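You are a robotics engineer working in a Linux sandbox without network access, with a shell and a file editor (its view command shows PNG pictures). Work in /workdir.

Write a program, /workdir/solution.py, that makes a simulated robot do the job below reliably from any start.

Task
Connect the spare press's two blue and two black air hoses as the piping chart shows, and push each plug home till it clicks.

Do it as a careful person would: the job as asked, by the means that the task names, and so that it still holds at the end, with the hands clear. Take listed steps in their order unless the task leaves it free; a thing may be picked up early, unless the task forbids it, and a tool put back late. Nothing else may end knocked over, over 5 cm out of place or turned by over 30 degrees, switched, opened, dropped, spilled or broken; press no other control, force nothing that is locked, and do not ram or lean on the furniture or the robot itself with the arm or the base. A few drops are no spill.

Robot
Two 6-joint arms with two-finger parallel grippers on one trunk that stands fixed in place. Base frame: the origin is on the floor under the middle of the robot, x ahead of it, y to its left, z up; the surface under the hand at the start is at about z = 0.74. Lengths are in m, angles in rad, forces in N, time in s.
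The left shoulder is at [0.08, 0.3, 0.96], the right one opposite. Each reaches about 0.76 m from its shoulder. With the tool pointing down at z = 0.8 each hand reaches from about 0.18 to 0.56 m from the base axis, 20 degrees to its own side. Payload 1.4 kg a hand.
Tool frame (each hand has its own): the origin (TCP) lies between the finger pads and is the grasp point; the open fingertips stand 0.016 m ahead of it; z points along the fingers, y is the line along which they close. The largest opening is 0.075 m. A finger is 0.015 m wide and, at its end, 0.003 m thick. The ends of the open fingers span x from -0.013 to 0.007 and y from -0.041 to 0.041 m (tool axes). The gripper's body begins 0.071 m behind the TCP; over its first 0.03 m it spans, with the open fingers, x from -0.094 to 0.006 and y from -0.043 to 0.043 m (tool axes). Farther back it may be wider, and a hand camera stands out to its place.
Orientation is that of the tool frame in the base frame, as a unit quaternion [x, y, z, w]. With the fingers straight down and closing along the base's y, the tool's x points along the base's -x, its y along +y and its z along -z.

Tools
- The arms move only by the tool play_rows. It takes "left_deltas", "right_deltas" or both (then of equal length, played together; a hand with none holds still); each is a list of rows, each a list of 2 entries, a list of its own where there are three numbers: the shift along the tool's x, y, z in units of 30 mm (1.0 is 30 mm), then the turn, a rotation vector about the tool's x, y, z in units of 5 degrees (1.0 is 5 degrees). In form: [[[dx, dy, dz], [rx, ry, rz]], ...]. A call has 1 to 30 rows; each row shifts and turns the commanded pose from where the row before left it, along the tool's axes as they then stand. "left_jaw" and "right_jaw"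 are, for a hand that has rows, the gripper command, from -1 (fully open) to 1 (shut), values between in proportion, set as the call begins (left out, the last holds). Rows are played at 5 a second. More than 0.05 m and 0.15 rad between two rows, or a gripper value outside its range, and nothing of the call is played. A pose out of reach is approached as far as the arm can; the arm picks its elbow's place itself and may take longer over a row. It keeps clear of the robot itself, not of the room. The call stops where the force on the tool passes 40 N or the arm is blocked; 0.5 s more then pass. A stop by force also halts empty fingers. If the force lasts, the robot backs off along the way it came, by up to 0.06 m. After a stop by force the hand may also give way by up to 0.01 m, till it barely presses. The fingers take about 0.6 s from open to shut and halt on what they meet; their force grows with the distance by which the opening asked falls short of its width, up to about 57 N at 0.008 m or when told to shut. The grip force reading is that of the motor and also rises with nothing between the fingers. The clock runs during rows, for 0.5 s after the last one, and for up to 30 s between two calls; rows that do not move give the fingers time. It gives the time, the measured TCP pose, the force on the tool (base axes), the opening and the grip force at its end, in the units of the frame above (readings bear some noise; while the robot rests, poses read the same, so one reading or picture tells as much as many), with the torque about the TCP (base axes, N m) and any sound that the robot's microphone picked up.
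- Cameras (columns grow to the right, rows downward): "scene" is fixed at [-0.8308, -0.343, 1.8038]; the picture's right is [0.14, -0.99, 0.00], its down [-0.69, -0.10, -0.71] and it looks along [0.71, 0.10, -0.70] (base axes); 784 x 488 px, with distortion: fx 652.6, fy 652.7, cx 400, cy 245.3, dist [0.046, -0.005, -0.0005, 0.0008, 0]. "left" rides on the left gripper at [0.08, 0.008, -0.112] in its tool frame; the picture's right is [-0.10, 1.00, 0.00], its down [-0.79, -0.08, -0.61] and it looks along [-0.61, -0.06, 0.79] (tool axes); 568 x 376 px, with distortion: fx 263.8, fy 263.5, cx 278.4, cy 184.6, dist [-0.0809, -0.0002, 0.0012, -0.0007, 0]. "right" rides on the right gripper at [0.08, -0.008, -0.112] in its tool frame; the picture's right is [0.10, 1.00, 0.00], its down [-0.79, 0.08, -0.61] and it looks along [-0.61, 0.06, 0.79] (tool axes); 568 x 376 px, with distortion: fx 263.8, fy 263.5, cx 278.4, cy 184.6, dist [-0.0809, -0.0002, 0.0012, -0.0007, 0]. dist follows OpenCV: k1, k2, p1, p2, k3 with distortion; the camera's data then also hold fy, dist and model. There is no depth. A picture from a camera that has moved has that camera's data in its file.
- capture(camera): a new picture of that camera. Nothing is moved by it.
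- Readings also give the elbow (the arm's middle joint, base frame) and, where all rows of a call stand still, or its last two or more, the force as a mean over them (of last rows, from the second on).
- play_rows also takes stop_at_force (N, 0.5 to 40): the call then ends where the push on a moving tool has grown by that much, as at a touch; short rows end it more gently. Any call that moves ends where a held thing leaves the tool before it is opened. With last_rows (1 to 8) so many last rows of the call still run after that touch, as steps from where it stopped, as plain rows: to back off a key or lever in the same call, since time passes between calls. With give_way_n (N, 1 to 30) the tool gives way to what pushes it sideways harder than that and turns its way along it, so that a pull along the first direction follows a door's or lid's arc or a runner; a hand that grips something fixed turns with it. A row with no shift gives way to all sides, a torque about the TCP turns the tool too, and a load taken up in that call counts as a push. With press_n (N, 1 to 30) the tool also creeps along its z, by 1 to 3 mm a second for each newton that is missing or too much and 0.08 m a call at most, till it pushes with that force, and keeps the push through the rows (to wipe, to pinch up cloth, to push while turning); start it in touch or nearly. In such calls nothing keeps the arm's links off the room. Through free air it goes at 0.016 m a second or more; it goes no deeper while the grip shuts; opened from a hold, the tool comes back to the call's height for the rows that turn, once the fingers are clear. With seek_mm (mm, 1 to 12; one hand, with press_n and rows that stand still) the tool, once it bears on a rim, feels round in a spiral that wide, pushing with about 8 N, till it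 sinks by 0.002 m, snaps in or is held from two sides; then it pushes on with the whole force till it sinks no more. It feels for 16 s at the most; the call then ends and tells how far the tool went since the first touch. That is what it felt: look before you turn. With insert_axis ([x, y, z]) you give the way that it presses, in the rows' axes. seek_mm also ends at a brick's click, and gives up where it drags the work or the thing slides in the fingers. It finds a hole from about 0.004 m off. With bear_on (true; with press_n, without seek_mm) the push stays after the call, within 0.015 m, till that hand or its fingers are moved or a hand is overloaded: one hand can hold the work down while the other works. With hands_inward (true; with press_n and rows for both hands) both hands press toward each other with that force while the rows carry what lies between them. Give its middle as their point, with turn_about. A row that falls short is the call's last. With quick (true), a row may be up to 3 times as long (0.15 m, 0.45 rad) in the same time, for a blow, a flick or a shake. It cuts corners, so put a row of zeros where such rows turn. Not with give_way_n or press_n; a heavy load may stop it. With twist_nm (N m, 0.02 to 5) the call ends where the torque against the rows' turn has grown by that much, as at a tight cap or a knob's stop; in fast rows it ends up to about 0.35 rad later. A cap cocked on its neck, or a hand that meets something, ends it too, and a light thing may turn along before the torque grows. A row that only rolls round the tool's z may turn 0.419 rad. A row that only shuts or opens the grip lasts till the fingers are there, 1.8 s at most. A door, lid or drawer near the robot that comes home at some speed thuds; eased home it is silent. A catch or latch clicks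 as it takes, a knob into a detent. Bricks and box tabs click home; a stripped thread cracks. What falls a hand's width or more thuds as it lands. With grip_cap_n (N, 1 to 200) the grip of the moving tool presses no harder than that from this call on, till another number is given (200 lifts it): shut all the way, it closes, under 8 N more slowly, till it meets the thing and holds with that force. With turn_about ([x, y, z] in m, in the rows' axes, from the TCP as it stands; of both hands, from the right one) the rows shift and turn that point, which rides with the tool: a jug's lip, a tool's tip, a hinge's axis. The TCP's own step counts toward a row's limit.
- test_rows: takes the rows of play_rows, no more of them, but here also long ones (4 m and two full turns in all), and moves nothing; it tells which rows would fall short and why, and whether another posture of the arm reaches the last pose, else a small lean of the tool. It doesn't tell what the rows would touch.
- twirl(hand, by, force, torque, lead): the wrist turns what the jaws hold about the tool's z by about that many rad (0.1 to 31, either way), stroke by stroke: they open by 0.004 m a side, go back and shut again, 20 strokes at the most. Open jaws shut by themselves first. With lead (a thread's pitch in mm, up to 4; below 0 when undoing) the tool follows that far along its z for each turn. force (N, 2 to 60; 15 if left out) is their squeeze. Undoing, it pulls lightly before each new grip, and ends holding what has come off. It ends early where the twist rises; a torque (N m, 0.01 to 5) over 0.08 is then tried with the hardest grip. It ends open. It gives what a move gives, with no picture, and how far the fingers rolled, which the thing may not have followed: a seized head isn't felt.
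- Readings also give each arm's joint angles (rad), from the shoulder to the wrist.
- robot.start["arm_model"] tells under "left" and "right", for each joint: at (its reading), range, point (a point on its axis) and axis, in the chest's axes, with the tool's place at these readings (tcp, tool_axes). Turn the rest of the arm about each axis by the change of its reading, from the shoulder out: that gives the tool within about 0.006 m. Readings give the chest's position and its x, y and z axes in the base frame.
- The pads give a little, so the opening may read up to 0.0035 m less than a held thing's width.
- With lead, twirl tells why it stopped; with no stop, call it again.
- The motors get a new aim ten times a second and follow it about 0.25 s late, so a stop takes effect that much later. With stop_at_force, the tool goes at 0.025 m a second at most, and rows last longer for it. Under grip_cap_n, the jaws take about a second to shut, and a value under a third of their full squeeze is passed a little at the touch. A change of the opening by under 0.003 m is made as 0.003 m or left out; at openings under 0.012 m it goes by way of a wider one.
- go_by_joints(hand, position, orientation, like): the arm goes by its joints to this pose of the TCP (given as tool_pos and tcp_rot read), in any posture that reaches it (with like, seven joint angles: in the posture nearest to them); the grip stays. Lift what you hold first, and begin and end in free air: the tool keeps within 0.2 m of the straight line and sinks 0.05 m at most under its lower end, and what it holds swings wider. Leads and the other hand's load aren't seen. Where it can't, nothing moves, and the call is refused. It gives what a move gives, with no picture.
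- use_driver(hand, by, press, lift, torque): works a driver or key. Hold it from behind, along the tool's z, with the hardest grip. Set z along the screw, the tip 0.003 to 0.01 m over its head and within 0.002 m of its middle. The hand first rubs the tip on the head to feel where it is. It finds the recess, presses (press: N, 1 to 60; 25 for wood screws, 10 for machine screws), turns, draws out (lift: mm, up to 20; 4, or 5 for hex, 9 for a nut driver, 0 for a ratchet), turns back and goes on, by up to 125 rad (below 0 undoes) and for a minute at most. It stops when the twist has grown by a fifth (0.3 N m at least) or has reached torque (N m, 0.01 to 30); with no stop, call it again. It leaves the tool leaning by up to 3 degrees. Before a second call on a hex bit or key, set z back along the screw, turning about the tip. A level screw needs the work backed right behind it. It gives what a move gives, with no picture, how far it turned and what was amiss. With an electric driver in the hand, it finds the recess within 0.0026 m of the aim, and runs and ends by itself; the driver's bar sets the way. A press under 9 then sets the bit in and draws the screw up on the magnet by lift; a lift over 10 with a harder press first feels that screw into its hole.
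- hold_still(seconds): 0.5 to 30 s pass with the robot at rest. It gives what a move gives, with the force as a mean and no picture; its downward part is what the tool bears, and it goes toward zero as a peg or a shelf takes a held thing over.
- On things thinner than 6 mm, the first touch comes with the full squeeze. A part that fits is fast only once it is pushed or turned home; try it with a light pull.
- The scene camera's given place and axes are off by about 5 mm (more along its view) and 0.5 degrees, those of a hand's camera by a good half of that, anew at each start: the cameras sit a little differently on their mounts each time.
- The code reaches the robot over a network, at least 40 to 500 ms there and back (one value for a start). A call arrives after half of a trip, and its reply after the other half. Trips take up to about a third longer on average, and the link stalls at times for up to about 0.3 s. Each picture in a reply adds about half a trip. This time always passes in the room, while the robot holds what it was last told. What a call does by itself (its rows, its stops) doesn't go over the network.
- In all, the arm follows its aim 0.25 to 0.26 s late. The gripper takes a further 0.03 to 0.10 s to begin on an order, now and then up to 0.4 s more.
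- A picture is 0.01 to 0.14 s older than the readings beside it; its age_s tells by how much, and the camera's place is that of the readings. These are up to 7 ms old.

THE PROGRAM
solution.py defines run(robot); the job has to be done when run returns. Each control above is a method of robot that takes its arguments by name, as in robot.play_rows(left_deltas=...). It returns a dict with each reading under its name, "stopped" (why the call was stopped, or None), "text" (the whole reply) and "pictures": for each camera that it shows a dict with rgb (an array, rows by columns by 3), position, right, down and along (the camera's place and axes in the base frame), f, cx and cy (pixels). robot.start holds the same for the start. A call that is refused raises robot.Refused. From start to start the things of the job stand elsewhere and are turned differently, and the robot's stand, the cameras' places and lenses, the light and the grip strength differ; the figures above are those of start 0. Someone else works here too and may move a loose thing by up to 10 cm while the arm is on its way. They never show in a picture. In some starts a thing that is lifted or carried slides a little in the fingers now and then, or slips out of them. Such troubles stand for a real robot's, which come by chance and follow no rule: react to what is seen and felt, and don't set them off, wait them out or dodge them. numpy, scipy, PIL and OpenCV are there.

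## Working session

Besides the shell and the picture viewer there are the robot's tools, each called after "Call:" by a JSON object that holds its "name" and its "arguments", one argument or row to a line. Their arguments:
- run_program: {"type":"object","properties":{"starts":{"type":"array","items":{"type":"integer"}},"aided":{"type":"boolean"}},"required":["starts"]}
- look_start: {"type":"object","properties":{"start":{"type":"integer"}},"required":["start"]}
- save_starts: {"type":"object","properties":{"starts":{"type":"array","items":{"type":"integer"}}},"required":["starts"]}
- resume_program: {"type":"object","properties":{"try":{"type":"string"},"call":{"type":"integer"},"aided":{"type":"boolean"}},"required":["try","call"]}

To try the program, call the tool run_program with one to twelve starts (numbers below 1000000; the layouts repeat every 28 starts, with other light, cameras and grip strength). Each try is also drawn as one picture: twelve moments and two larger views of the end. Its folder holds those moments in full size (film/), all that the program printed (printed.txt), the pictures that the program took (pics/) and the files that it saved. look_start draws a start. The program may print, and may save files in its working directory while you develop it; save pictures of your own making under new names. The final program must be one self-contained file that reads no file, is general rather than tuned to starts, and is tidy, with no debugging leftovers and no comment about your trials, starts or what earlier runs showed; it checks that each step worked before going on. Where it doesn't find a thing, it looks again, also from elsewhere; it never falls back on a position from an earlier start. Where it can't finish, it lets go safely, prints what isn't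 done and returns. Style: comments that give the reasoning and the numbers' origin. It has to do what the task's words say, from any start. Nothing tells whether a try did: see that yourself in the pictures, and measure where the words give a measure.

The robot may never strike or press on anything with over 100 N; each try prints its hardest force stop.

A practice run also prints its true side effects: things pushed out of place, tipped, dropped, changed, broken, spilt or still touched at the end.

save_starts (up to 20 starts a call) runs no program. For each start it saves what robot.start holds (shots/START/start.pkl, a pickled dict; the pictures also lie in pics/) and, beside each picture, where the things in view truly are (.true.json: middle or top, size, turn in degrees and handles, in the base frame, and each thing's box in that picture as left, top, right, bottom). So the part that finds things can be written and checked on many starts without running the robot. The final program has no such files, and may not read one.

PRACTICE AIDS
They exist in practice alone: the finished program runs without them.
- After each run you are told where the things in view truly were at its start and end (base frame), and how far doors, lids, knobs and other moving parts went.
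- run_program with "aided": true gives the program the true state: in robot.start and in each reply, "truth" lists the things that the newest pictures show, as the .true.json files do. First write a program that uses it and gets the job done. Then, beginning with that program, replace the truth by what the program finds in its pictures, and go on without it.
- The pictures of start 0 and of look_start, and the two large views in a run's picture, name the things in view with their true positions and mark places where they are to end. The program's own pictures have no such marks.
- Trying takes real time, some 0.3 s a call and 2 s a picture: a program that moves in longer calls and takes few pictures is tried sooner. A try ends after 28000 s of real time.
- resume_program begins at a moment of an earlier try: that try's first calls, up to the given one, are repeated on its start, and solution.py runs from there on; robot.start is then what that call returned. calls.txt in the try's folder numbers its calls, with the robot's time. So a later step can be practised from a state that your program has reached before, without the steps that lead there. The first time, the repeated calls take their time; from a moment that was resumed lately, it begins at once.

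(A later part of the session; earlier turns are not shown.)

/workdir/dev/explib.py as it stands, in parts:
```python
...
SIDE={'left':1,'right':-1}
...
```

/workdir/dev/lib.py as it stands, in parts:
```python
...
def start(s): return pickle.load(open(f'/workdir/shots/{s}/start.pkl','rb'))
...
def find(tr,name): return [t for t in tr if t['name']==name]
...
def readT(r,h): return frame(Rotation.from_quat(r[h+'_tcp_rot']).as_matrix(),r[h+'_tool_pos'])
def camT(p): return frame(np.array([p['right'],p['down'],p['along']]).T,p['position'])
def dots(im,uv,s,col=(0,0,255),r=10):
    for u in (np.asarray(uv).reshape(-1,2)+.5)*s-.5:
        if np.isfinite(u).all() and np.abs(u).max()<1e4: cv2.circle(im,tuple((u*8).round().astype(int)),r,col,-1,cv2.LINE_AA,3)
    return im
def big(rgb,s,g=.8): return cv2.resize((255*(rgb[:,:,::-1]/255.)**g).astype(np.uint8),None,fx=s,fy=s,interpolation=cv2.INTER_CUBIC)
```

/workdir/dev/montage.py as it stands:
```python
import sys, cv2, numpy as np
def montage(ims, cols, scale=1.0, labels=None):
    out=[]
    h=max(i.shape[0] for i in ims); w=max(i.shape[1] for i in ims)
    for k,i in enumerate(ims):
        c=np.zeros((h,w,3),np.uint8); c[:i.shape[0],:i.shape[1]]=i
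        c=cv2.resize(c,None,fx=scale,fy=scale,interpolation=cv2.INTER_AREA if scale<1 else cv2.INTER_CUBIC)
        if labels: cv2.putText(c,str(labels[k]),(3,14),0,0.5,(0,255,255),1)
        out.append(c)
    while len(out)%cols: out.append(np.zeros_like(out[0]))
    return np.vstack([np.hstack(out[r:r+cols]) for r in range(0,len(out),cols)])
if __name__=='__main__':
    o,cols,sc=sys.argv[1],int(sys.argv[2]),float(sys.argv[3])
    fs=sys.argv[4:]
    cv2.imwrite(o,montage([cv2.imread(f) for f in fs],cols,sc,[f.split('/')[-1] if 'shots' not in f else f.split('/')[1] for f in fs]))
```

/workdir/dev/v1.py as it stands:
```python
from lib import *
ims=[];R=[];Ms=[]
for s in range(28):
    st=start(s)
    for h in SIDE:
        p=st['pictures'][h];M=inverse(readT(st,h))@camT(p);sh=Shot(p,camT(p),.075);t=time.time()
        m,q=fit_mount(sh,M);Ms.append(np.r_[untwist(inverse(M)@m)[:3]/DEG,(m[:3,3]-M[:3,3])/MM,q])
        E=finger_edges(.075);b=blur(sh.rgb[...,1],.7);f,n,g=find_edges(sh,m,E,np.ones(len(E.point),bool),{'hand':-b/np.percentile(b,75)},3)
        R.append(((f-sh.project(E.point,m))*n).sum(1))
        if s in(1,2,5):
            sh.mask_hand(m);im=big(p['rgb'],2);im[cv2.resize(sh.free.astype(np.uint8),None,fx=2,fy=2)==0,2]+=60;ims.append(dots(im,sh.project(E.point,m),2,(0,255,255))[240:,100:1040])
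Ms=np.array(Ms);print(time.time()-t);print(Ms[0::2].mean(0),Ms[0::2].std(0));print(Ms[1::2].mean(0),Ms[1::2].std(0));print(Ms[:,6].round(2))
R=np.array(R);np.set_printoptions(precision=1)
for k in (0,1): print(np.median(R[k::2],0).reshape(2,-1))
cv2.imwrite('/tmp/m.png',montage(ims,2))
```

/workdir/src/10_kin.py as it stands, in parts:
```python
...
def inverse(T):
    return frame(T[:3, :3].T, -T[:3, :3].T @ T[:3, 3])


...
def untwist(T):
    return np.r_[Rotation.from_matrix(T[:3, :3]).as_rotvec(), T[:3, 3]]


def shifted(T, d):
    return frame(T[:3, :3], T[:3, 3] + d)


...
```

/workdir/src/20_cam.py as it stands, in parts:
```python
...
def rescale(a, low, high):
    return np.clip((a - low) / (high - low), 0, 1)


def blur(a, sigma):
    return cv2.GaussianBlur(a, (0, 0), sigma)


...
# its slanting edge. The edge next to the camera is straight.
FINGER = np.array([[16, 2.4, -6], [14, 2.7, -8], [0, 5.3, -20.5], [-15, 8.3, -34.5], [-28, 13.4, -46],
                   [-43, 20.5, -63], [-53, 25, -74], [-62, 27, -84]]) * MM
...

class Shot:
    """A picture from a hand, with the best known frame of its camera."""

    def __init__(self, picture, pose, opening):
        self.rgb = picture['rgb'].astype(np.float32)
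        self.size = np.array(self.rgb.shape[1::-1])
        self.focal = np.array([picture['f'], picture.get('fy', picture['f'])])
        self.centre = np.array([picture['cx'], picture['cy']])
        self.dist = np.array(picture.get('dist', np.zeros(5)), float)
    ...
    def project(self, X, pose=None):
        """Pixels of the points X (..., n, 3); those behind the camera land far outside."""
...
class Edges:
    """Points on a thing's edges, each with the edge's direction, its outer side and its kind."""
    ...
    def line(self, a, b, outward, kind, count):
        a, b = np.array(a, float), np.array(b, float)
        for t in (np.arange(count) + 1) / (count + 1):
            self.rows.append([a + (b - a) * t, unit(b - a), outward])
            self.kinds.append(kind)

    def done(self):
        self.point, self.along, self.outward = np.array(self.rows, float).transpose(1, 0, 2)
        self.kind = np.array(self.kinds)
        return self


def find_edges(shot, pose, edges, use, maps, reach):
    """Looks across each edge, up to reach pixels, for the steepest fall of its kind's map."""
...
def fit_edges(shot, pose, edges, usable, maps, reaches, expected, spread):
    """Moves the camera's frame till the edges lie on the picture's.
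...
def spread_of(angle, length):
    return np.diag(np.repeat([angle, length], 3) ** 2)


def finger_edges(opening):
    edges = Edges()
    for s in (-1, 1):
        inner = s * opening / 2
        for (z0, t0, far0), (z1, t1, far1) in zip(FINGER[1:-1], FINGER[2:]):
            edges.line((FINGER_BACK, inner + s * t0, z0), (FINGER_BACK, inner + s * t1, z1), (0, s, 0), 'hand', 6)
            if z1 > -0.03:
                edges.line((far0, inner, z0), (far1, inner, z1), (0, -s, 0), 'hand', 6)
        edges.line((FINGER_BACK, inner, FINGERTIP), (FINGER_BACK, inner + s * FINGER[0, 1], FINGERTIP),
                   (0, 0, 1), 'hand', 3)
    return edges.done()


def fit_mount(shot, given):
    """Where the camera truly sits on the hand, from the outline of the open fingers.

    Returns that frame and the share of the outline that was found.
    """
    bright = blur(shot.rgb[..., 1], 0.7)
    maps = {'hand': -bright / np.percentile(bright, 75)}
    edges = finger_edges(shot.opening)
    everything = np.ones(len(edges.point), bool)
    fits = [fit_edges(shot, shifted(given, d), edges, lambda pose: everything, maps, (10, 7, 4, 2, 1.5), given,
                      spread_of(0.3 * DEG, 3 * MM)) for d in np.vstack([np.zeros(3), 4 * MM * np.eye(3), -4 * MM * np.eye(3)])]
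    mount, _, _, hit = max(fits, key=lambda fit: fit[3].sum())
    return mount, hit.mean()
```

View /tmp/m1.png

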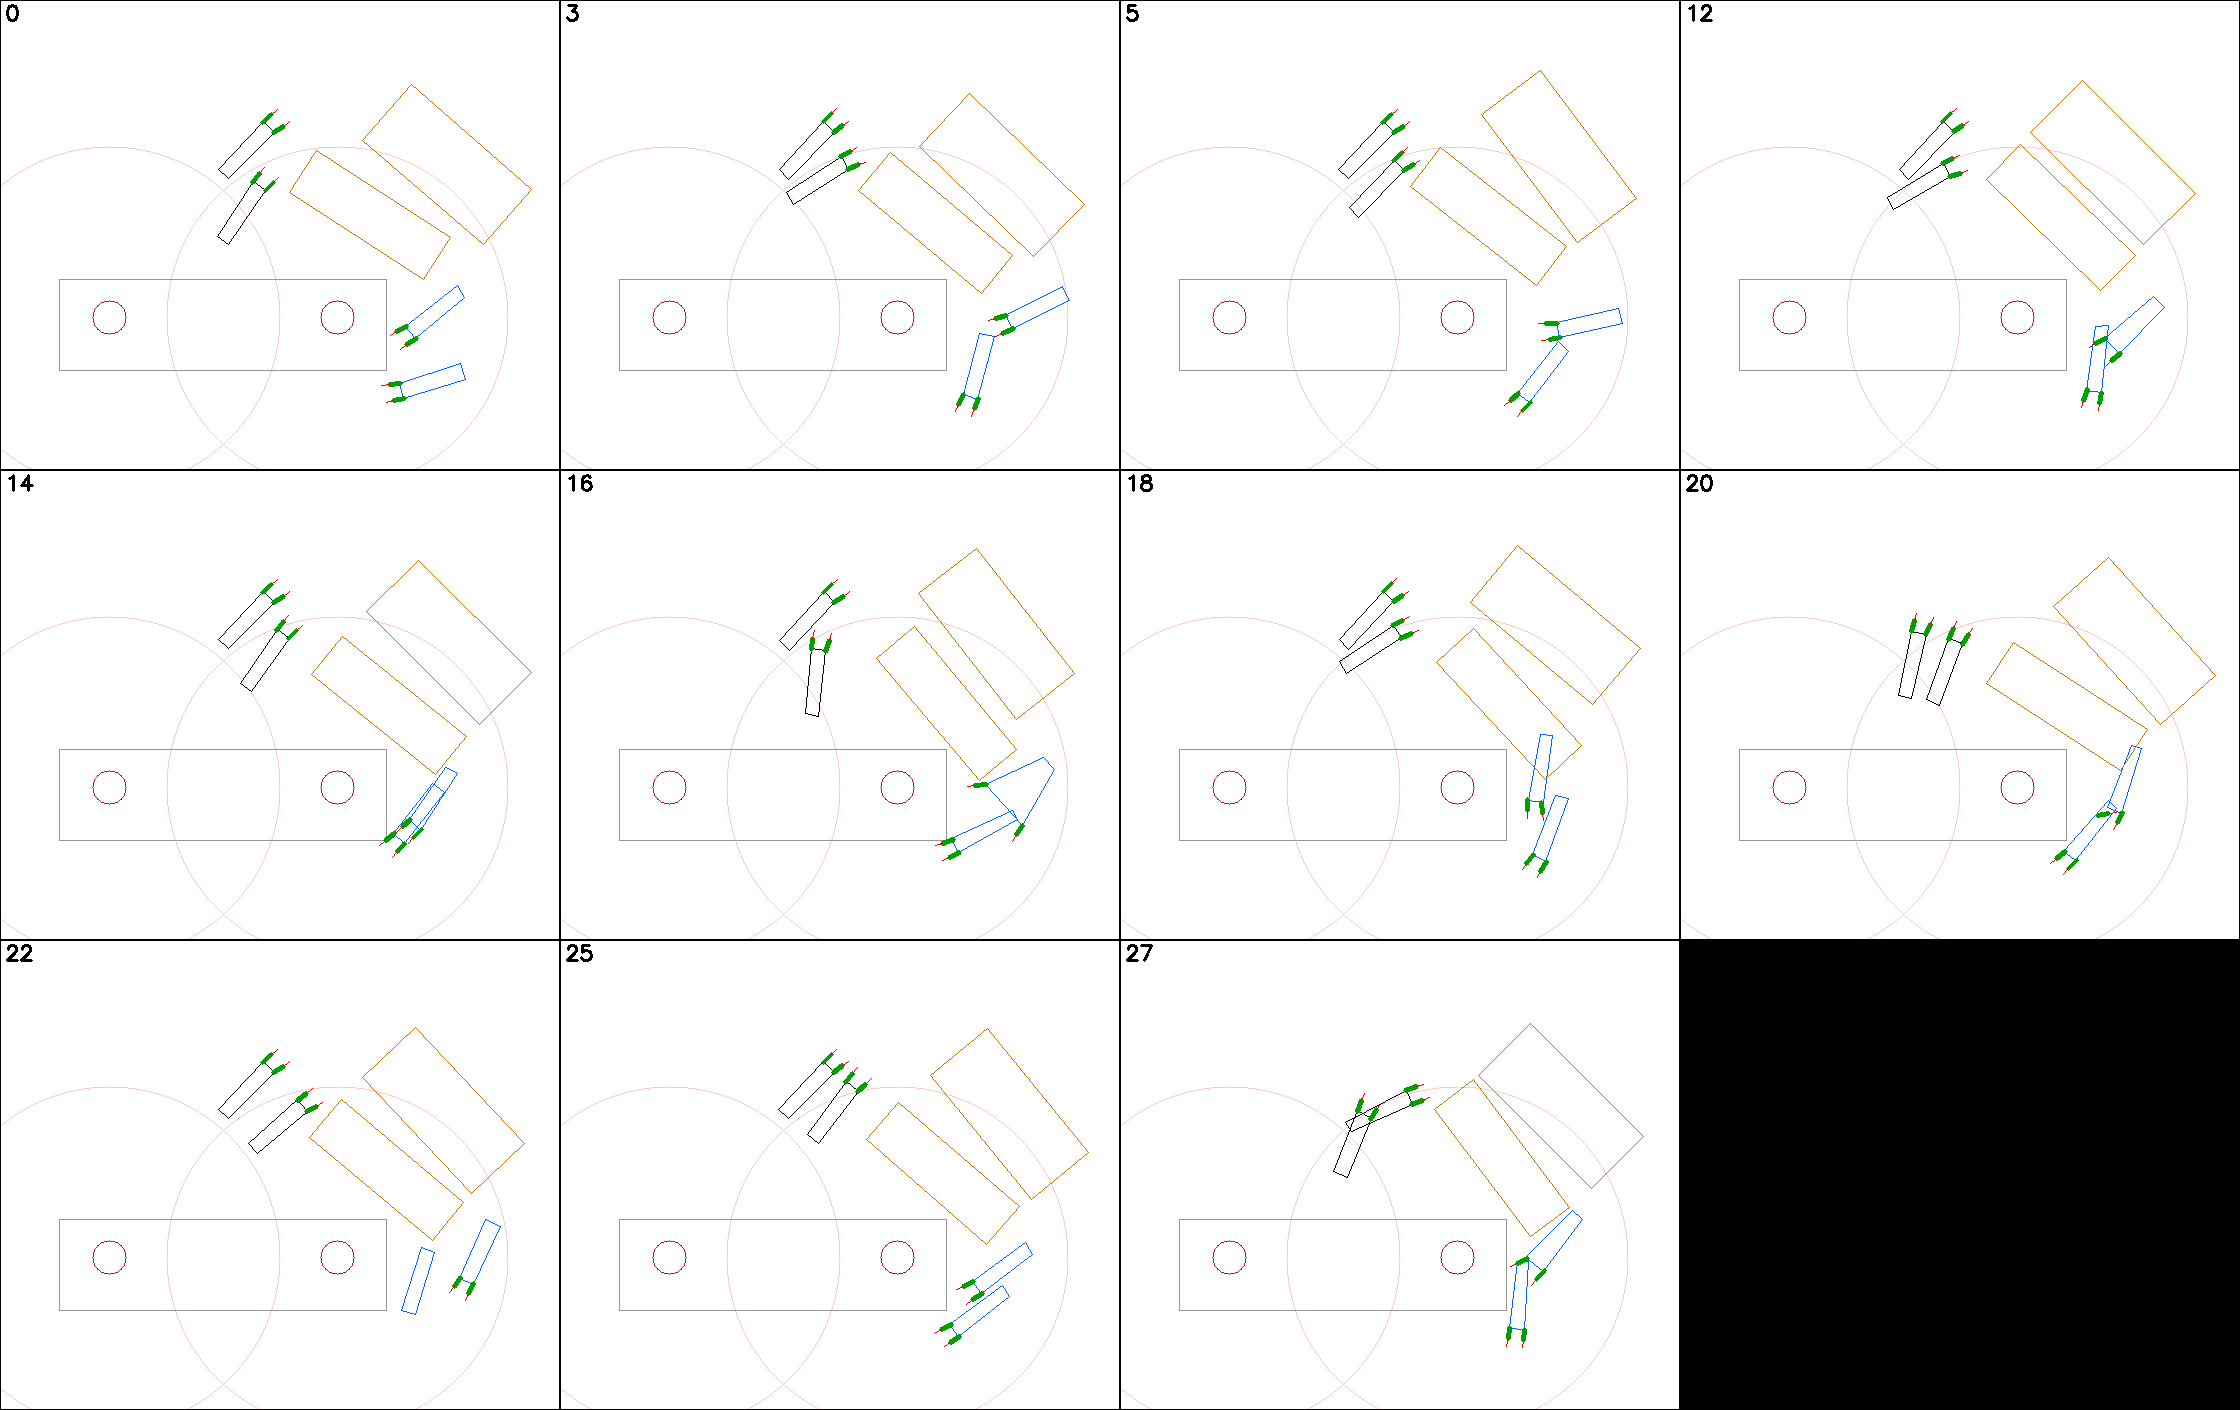

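View /tmp/m2.png

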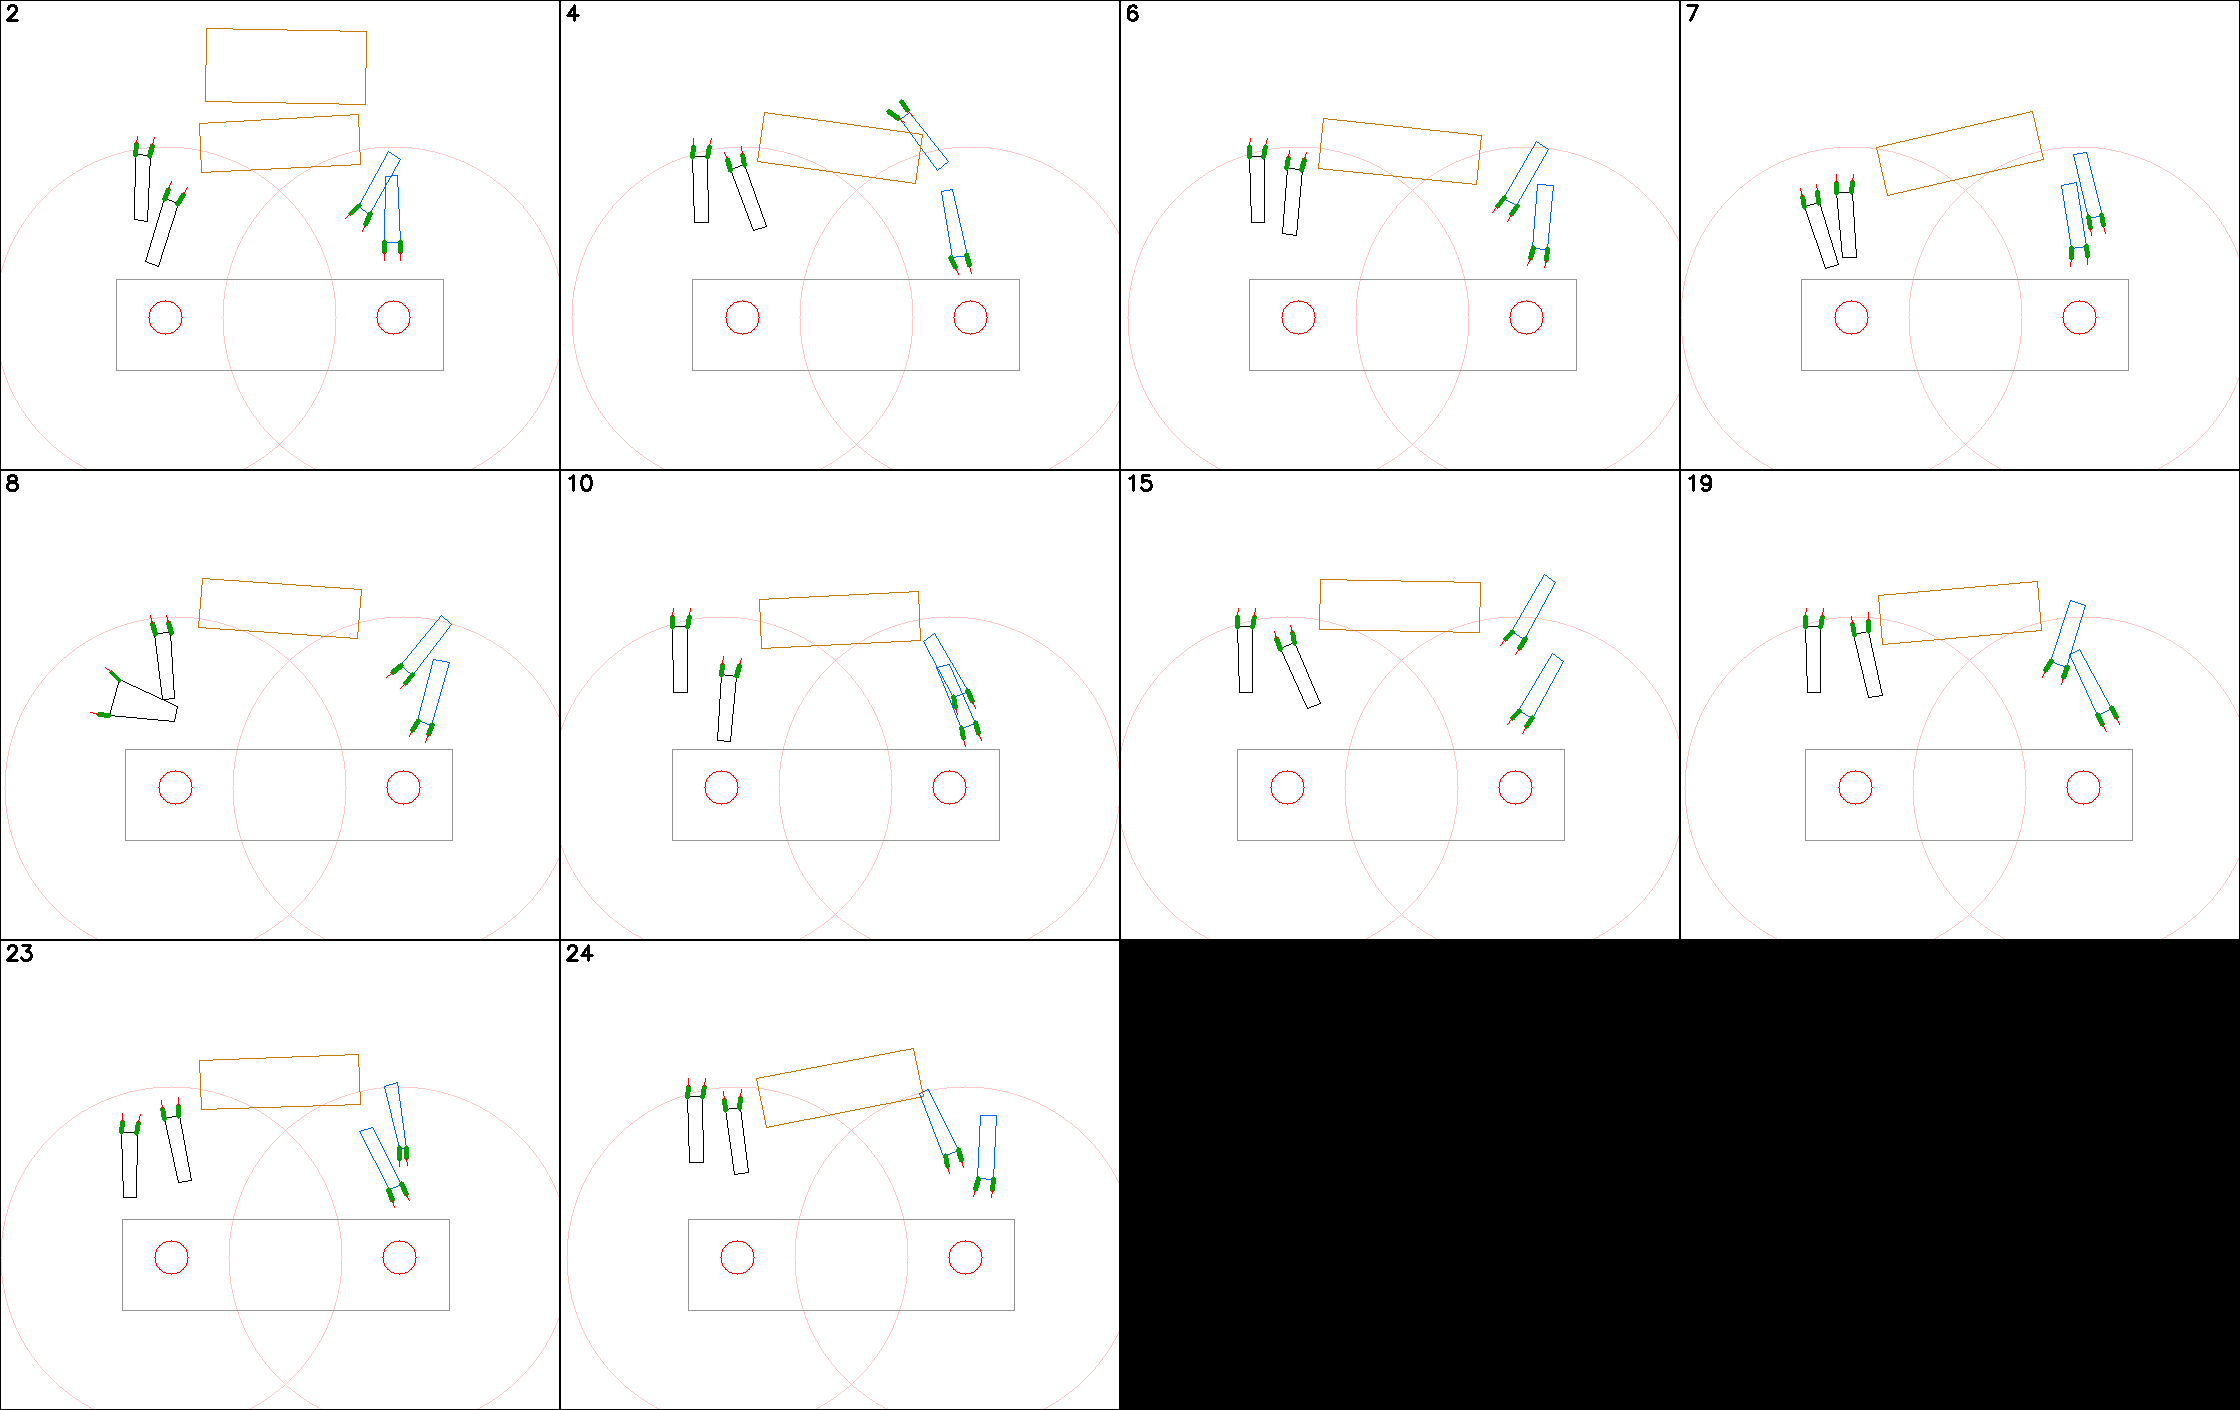

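View /tmp/m3.png

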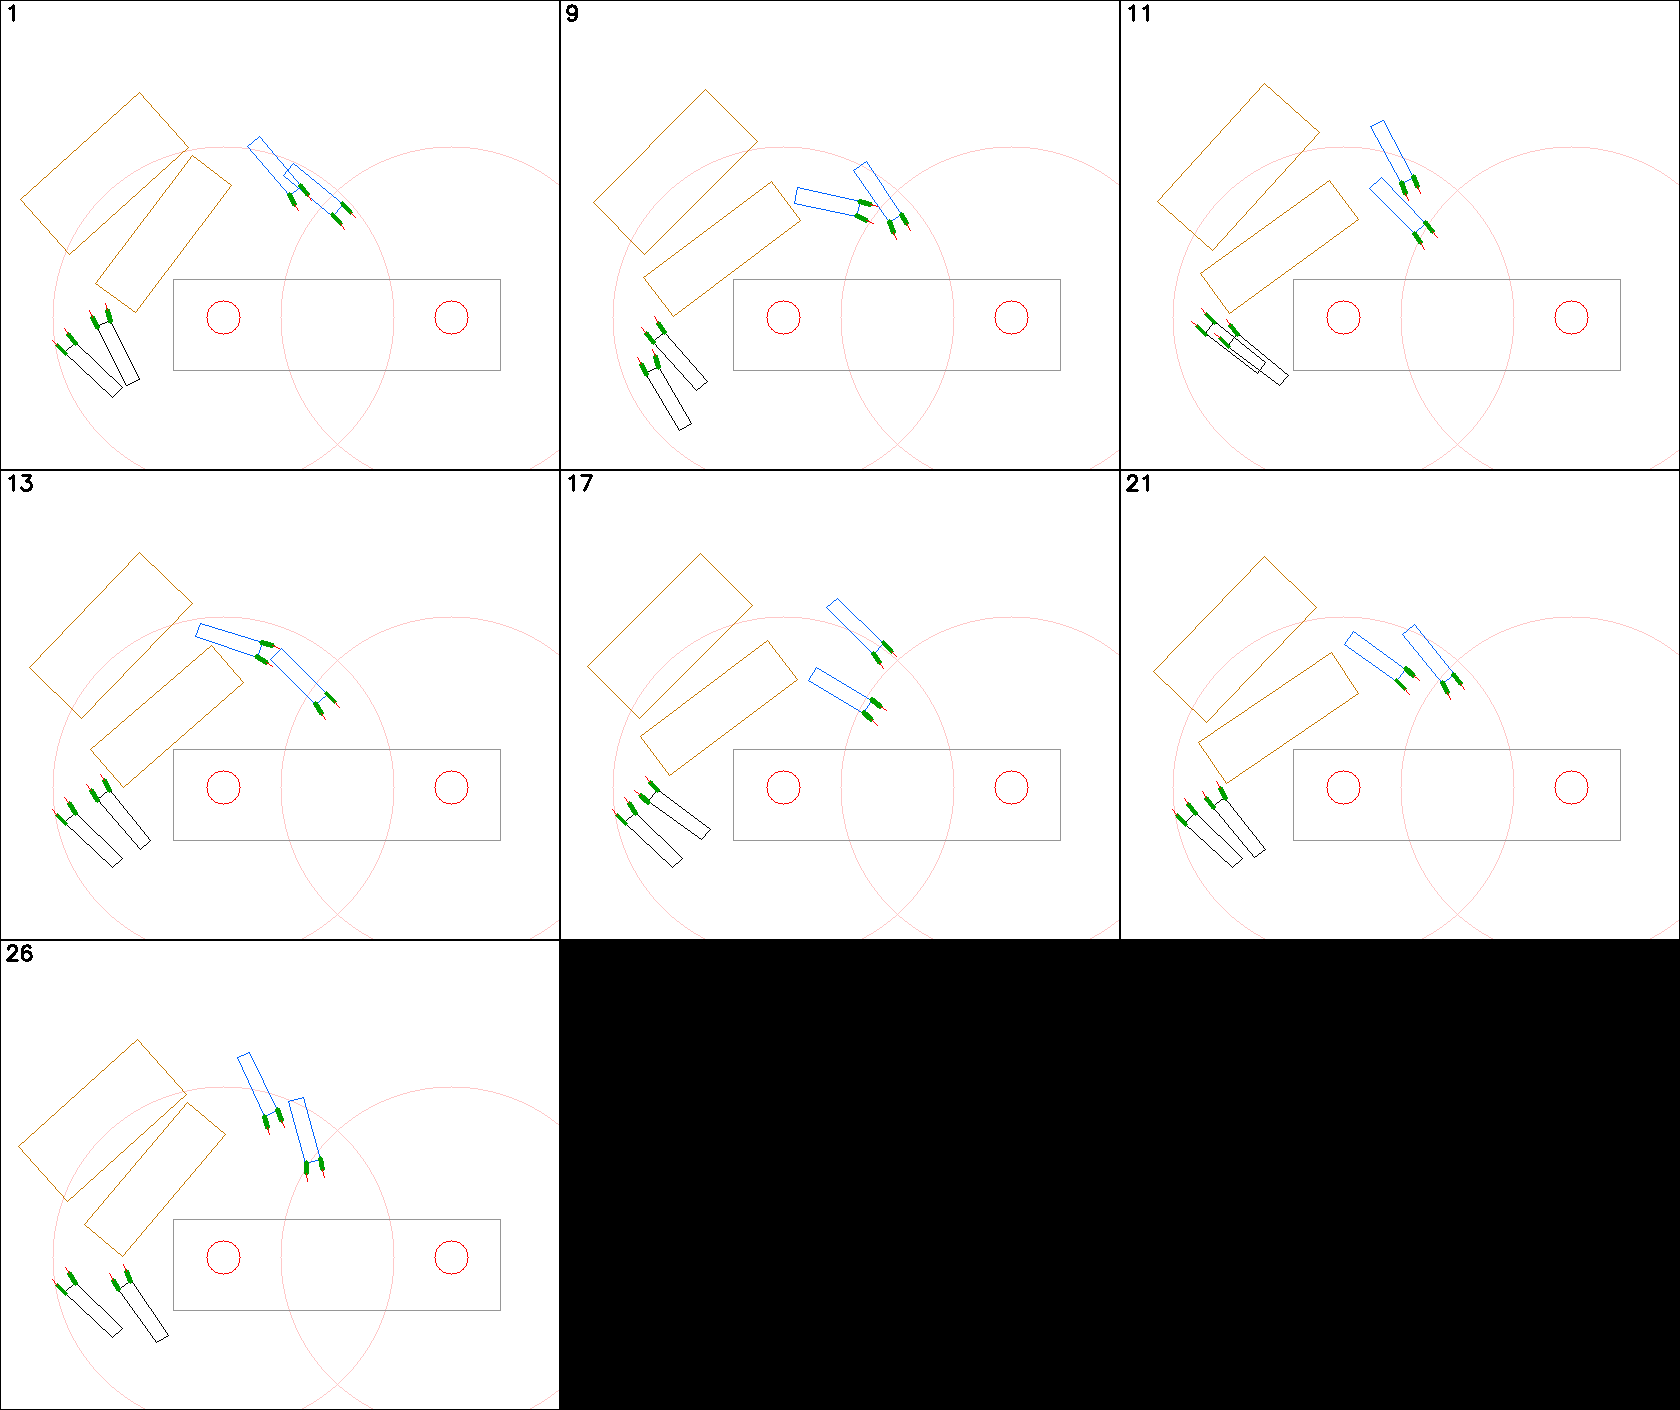

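```bash
cd /workdir; cat > dev/v2.py <<'E'
from lib import *
from scipy.optimize import least_squares
# parametrised outline: outer near edge (z,t), inner far edge (z,x,lip)
ZO=np.array([14,0,-15,-28,-43])*MM
ZI=np.array([14,0,-15,-28])*MM
def build(x,opening=.075):
    t,far,lip,tz=x[:5],x[5:9],x[9],x[10];E=Edges()
    for s in(-1,1):
        i=s*opening/2
        for k in range(4): E.line((FINGER_BACK,i+s*t[k],ZO[k]),(FINGER_BACK,i+s*t[k+1],ZO[k+1]),(0,s,0),'hand',6)
        for k in range(3): E.line((far[k],i+s*lip,ZI[k]),(far[k+1],i+s*lip,ZI[k+1]),(0,-s,0),'hand',6)
        E.line((tz,i+s*.0003,FINGERTIP),(tz,i+s*.0022,FINGERTIP),(0,0,1),'hand',3)
    return E.done()
x=np.array([2.7,5.3,8.3,13.4,20.5,-8,-20.5,-34.5,-46,.7,6.5])*MM
D=[]
for s in range(28):
    st=start(s)
    for h in SIDE:
        p=st['pictures'][h];M=inverse(readT(st,h))@camT(p);sh=Shot(p,camT(p),.075);b=blur(sh.rgb[...,1],.7)
        D.append([sh,M,{'hand':-b/np.percentile(b,75)},fit_mount(sh,M)[0]])
for it in range(5):
    E=build(x);al=np.ones(len(E.point),bool);obs=[];O=[];H=[]
    for d in D:
        sh,M,maps,m=d;m,_,_,hit=fit_edges(sh,m,E,lambda p:al,maps,(4,3,2,1.5),M,spread_of(.3*DEG,3*MM));d[3]=m
        obs.append(find_edges(sh,m,E,al,maps,2.5));O.append(np.r_[untwist(inverse(M)@m)[:3],m[:3,3]-M[:3,3]]);H.append(hit.mean())
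    O=np.array(O);mu=O.mean(0);print('hits',np.mean(H).round(2),np.min(H).round(2),'mean',mu*1e3,'sd',O.std(0)*1e3)
    def res(x):
        P=build(x).point
        return np.concatenate([((d[0].project(P,shifted(d[3],-mu[3:]*[1,0,1]))-o[0])*o[1]).sum(1)*rescale(o[2],.02,.06) for d,o in zip(D,obs)])
    r=least_squares(res,x,loss='cauchy',f_scale=.5,x_scale=1e-3,diff_step=1e-3);x=r.x;print((x*1e3).round(2))
    for d in D: d[3]=shifted(d[3],-mu[3:]*[1,0,1])
np.set_printoptions(precision=1);R=r.fun.reshape(56,2,-1);print(np.median(R[0::2],0),'\n',np.median(R[1::2],0));print(np.abs(R).mean(0))
ims=[dots(big(D[k][0].rgb,4),D[k][0].project(build(x).point,D[k][3]),4,(0,255,255))[560:1400,400:1850] for k in (4,11)]
cv2.imwrite('/tmp/m.png',montage(ims,1))
E
python3 dev/v2.py
```

```text
hits 0.71 0.6 mean [ 7.2015  0.6097  0.4835 -0.9419  0.2526  0.9327] sd [2.1395 1.4399 2.7176 2.6672 1.8709 2.9742]
[  3.57   5.66   8.94  14.74  20.67  -9.11 -20.99 -29.58 -38.37   0.72   6.66]
hits 0.95 0.82 mean [ 4.5909  1.0494  0.7953  0.3081  0.2081 -0.0172] sd [2.1693 1.808  3.0427 2.7372 1.888  3.1096]
[  3.26   5.41   8.65  14.38  20.43 -10.26 -21.79 -30.97 -39.77   0.88   6.11]
hits 0.96 0.83 mean [3.1334 1.2044 0.6865 0.1581 0.1828 0.0788] sd [2.3598 1.8367 3.1079 2.7348 1.8557 3.0987]
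[  3.07   5.27   8.44  14.18  20.26 -10.69 -22.12 -31.34 -40.04   0.94   5.82]
hits 0.96 0.8 mean [2.2108 1.2446 0.6889 0.0981 0.1755 0.0418] sd [2.3281 1.9165 3.1685 2.7328 1.8434 3.1037]
[  2.94   5.18   8.31  14.06  20.14 -10.8  -22.21 -31.41 -40.06   0.95   5.65]
hits 0.96 0.82 mean [1.6687 1.2433 0.6926 0.0571 0.1758 0.0111] sd [2.3286 1.9501 3.1562 2.7325 1.8368 3.1036]
[  2.86   5.13   8.24  14.    20.08 -10.73 -22.14 -31.35 -39.96   0.93   5.55]
[[ 0.2  0.1  0.1  0.1  0.1 -0.1  0.1  0.1  0.2  0.4  0.4  0.1 -0.3 -0.2 -0.1 -0.   0.   0.1  0.1  0.1  0.1 -0.  -0.1 -0.1  0.2  0.2  0.1  0.   0.   0.1  0.1  0.1  0.  -0.  -0.  -0.  -0.  -0.1 -0.1
  -0.1 -0.1 -0.1  0.2 -0.1 -0.4]
 [ 0.  -0.  -0.1 -0.2 -0.2 -0.2 -0.2 -0.1  0.1  0.2  0.3  0.1 -0.3 -0.3 -0.2 -0.1 -0.   0.1  0.1  0.1  0.1  0.  -0.  -0.  -0.1 -0.2 -0.3 -0.2 -0.4 -0.2 -0.1 -0.  -0.  -0.  -0.   0.   0.1  0.1  0.1
   0.2  0.2  0.2  0.3  0.1 -0.1]] 
 [[ 0.  -0.  -0.  -0.1 -0.1 -0.2 -0.1  0.   0.1  0.3  0.4  0.2 -0.3 -0.2 -0.1 -0.1  0.   0.1  0.1  0.1  0.1  0.1  0.1  0.  -0.1 -0.2 -0.2 -0.3 -0.2 -0.2  0.   0.1  0.   0.1  0.1  0.1  0.1  0.3  0.3
   0.3  0.5  0.4  0.3  0.  -0.2]
 [ 0.1  0.1  0.1  0.  -0.  -0.1 -0.   0.   0.2  0.3  0.3  0.1 -0.4 -0.2 -0.2 -0.2 -0.1 -0.   0.1  0.  -0.  -0.1 -0.  -0.1  0.2  0.2  0.1  0.1  0.   0.1  0.2  0.  -0.  -0.  -0.1 -0.1 -0.2 -0.3 -0.2
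  -0.2 -0.2 -0.2  0.2 -0.  -0.2]]
[[0.1 0.1 0.1 0.1 0.2 0.2 0.1 0.1 0.3 0.3 0.4 0.2 0.4 0.3 0.2 0.1 0.1 0.1 0.2 0.2 0.1 0.1 0.2 0.2 0.3 0.3 0.2 0.3 0.2 0.2 0.2 0.3 0.3 0.3 0.2 0.2 0.2 0.2 0.2 0.3 0.3 0.3 0.3 0.2 0.3]
 [0.2 0.2 0.2 0.2 0.2 0.2 0.2 0.1 0.2 0.3 0.4 0.2 0.5 0.3 0.3 0.3 0.1 0.2 0.1 0.2 0.1 0.2 0.1 0.1 0.3 0.3 0.3 0.3 0.3 0.2 0.2 0.2 0.2 0.2 0.2 0.2 0.2 0.2 0.2 0.4 0.4 0.4 0.4 0.2 0.2]]
```

View /tmp/m.png

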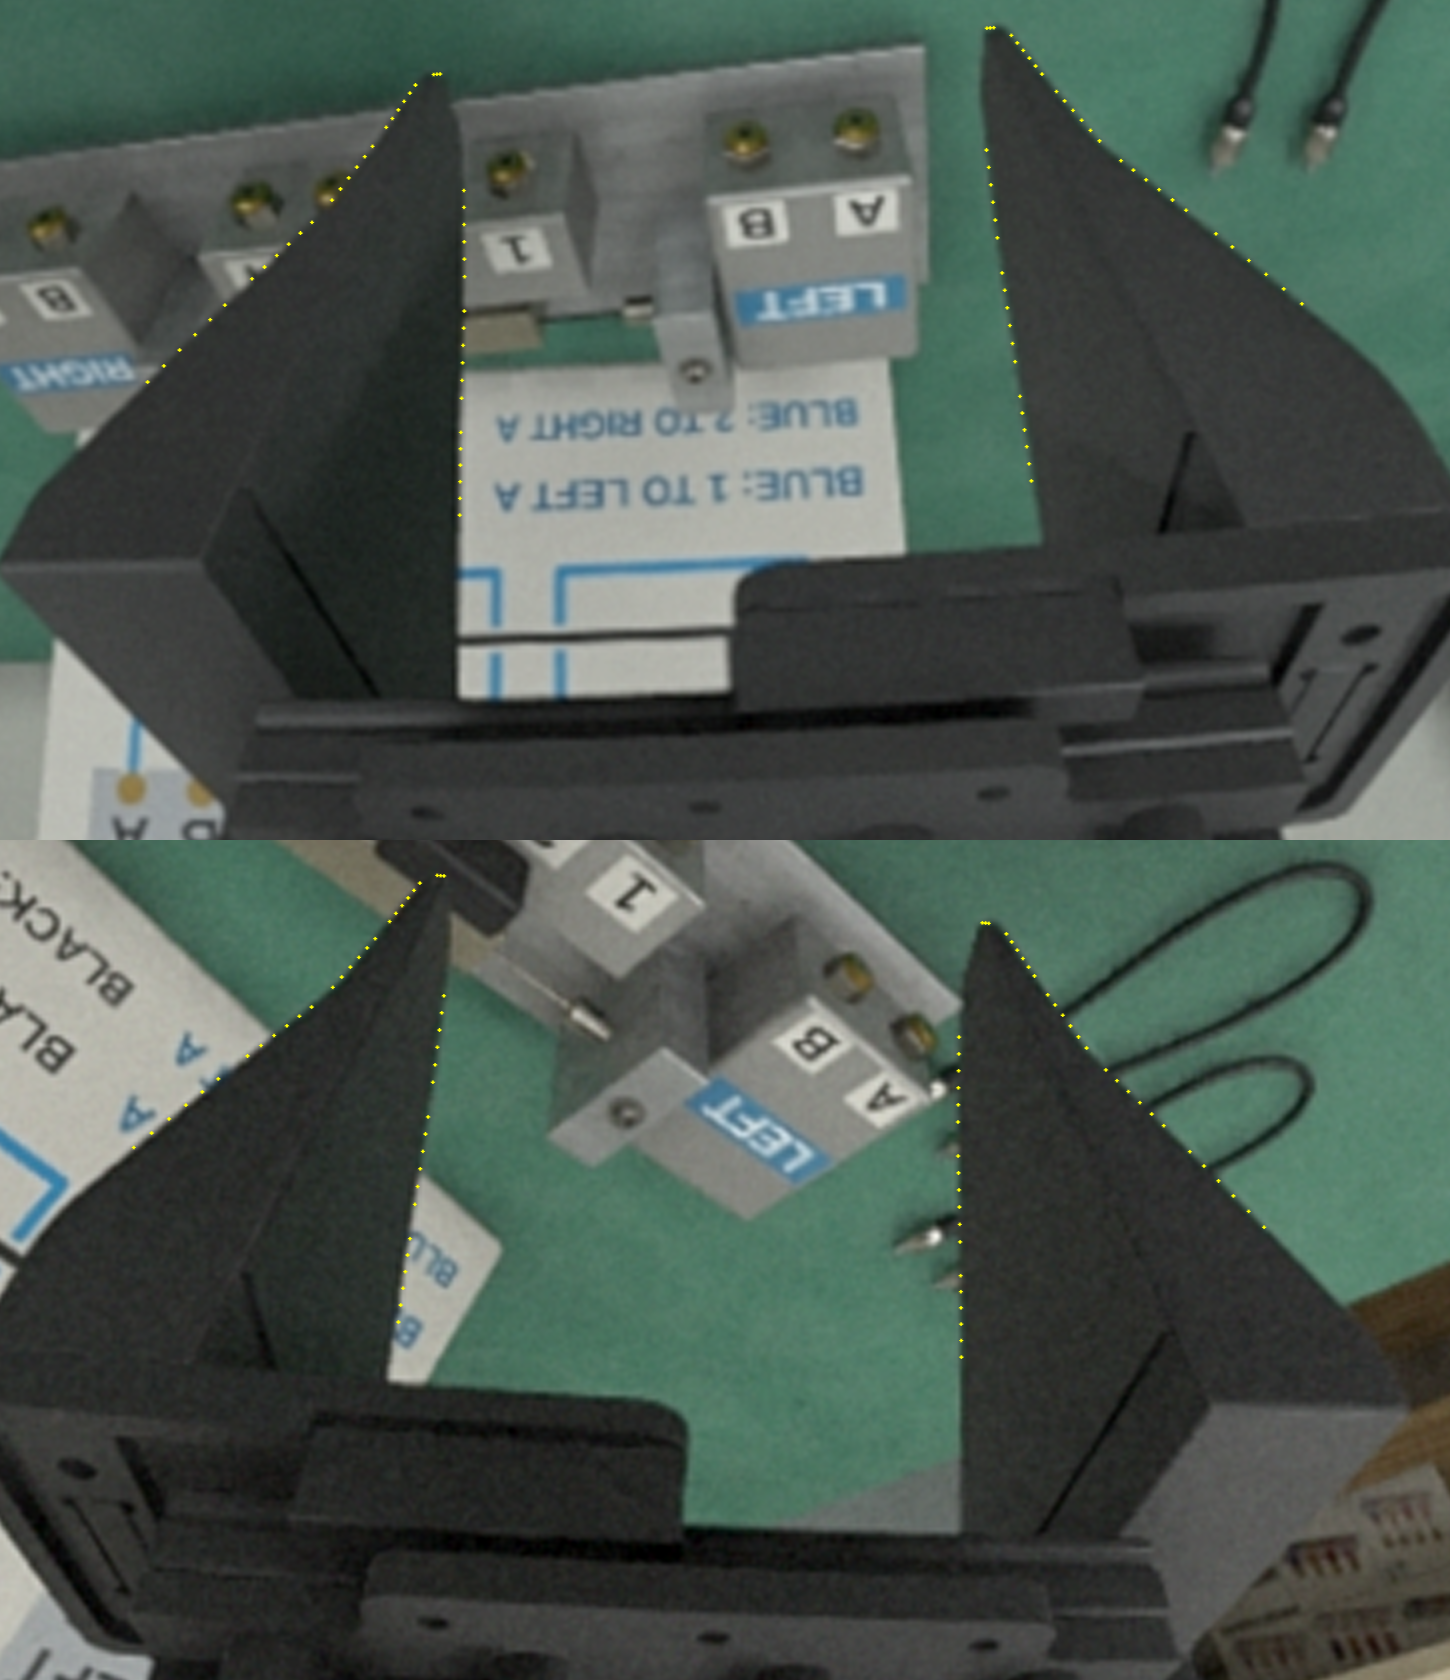

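```bash
cd /workdir; python3 - <<'E'
import re
s=open('src/20_cam.py').read()
a=s.index('def finger_edges');b=s.index('def fit_mount')
s=s[:a]+'''def finger_edges(opening):
    edges = Edges()
    for s in (-1, 1):
        inner = s * opening / 2
        for (z0, t0, far0), (z1, t1, far1) in zip(FINGER[1:5], FINGER[2:6]):
            edges.line((FINGER_BACK, inner + s * t0, z0), (FINGER_BACK, inner + s * t1, z1), (0, s, 0), 'hand', 6)
            if z1 > -0.03:
                edges.line((far0, inner + s * FINGER_RIM, z0), (far1, inner + s * FINGER_RIM, z1), (0, -s, 0), 'hand', 6)
        edges.line((5.4 * MM, inner, FINGERTIP), (5.4 * MM, inner + s * FINGER[0, 1], FINGERTIP), (0, 0, 1), 'hand', 3)
    return edges.done()


'''+s[b:]
a=s.index('FINGER = np');b=s.index('class Shot')
s=s[:a]+'''FINGER = np.array([[16, 2.5, -7], [14, 2.8, -10.7], [0, 5.1, -22.1], [-15, 8.2, -31.3], [-28, 13.9, -39.9],
                   [-43, 20, -55], [-53, 25, -70], [-62, 27, -84]]) * MM
FINGER_BACK, FINGERTIP, FINGER_RIM = 6.5 * MM, 16 * MM, 0.9 * MM


'''+s[b:]
open('src/20_cam.py','w').write(s)
E
python3 dev/v1.py | head -8
cat > dev/v3.py <<'E'
from lib import *
L=pickle.load(open('runs/010_start2/logl.pkl','rb'));print(len(L))
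for i,e in enumerate(L):
    t=min(find(e['truth'],'black hose plug'),key=lambda t:np.linalg.norm(np.array(t['centre'])-e['read']['left_tool_pos']));print(i,t['centre'],t['tilt'],e['read']['left_width'],end=' | ')
cv2.imwrite('/tmp/m.png',montage([big(L[k]['pic']['rgb'],3) for k in (len(L)-1,)],1))
E
python3 dev/v3.py
```

```text
0.053960561752319336
[ 0.0821  0.0774  0.1187  0.0213  0.0383 -0.7332  0.9579] [0.1331 0.0845 0.1423 2.3784 1.9929 2.9161 0.0383]
[ 0.0459  0.0543 -0.0317 -0.0237  0.3463  0.6889  0.9623] [0.1345 0.1314 0.1847 3.0265 1.6474 3.1176 0.0327]
[0.98 0.98 0.97 0.93 0.99 0.92 1.   0.94 0.96 0.99 0.94 0.91 0.87 0.97 0.99 0.96 0.86 0.97 0.97 0.99 0.96 0.99 0.98 0.99 1.   0.94 0.94 0.94 0.99 0.99 0.92 0.94 1.   0.97 0.98 0.97 0.98 0.98 0.91
 0.93 0.97 0.99 0.89 0.84 0.99 0.98 0.93 1.   0.97 0.98 0.97 1.   0.94 0.99 1.   0.97]
[[-0.1 -0.1 -0.1 -0.1 -0.   0.  -0.2 -0.2 -0.1 -0.1 -0.1 -0.1 -0.1 -0.2 -0.3 -0.4 -0.4 -0.2 -0.1 -0.1 -0.1 -0.  -0.  -0.   0.3  0.2  0.1  0.1  0.  -0.  -0.   0.   0.   0.   0.1  0.1 -0.1 -0.   0.
   0.1  0.1  0.1 -0.2  0.2  0.4]
 [-0.   0.   0.1  0.1  0.2  0.1  0.1  0.2  0.3  0.2  0.3  0.1  0.1  0.  -0.1 -0.2 -0.3 -0.2  0.1  0.  -0.   0.   0.  -0.   0.3  0.2  0.1  0.1  0.  -0.1 -0.1 -0.1 -0.2 -0.2 -0.2 -0.3 -0.1 -0.1 -0.
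20
0 [0.426, 0.135, 0.784] 91 0.0123 | 1 [0.424, 0.135, 0.784] 90 0.0123 | 2 [0.425, 0.134, 0.785] 90 0.0123 | 3 [0.428, 0.134, 0.785] 90 0.0123 | 4 [0.426, 0.136, 0.783] 89 0.0123 | 5 [0.431, 0.135, 0.785] 92 0.0123 | 6 [0.431, 0.135, 0.785] 91 0.0123 | 7 [0.431, 0.135, 0.786] 89 0.0123 | 8 [0.431, 0.135, 0.786] 89 0.0123 | 9 [0.432, 0.135, 0.786] 89 0.0123 | 10 [0.433, 0.135, 0.786] 90 0.0123 | 11 [0.433, 0.135, 0.786] 90 0.0123 | 12 [0.433, 0.135, 0.786] 90 0.0123 | 13 [0.433, 0.135, 0.786] 89 0.0123 | 14 [0.433, 0.136, 0.787] 89 0.0123 | 15 [0.433, 0.136, 0.788] 86 0.0123 | 16 [0.434, 0.135, 0.792] 72 0.0123 | 17 [0.434, 0.135, 0.794] 66 0.0123 | 18 [0.426, 0.145, 0.747] 95 0.0262 | 19 [0.426, 0.145, 0.747] 95 0.0262 | 
```

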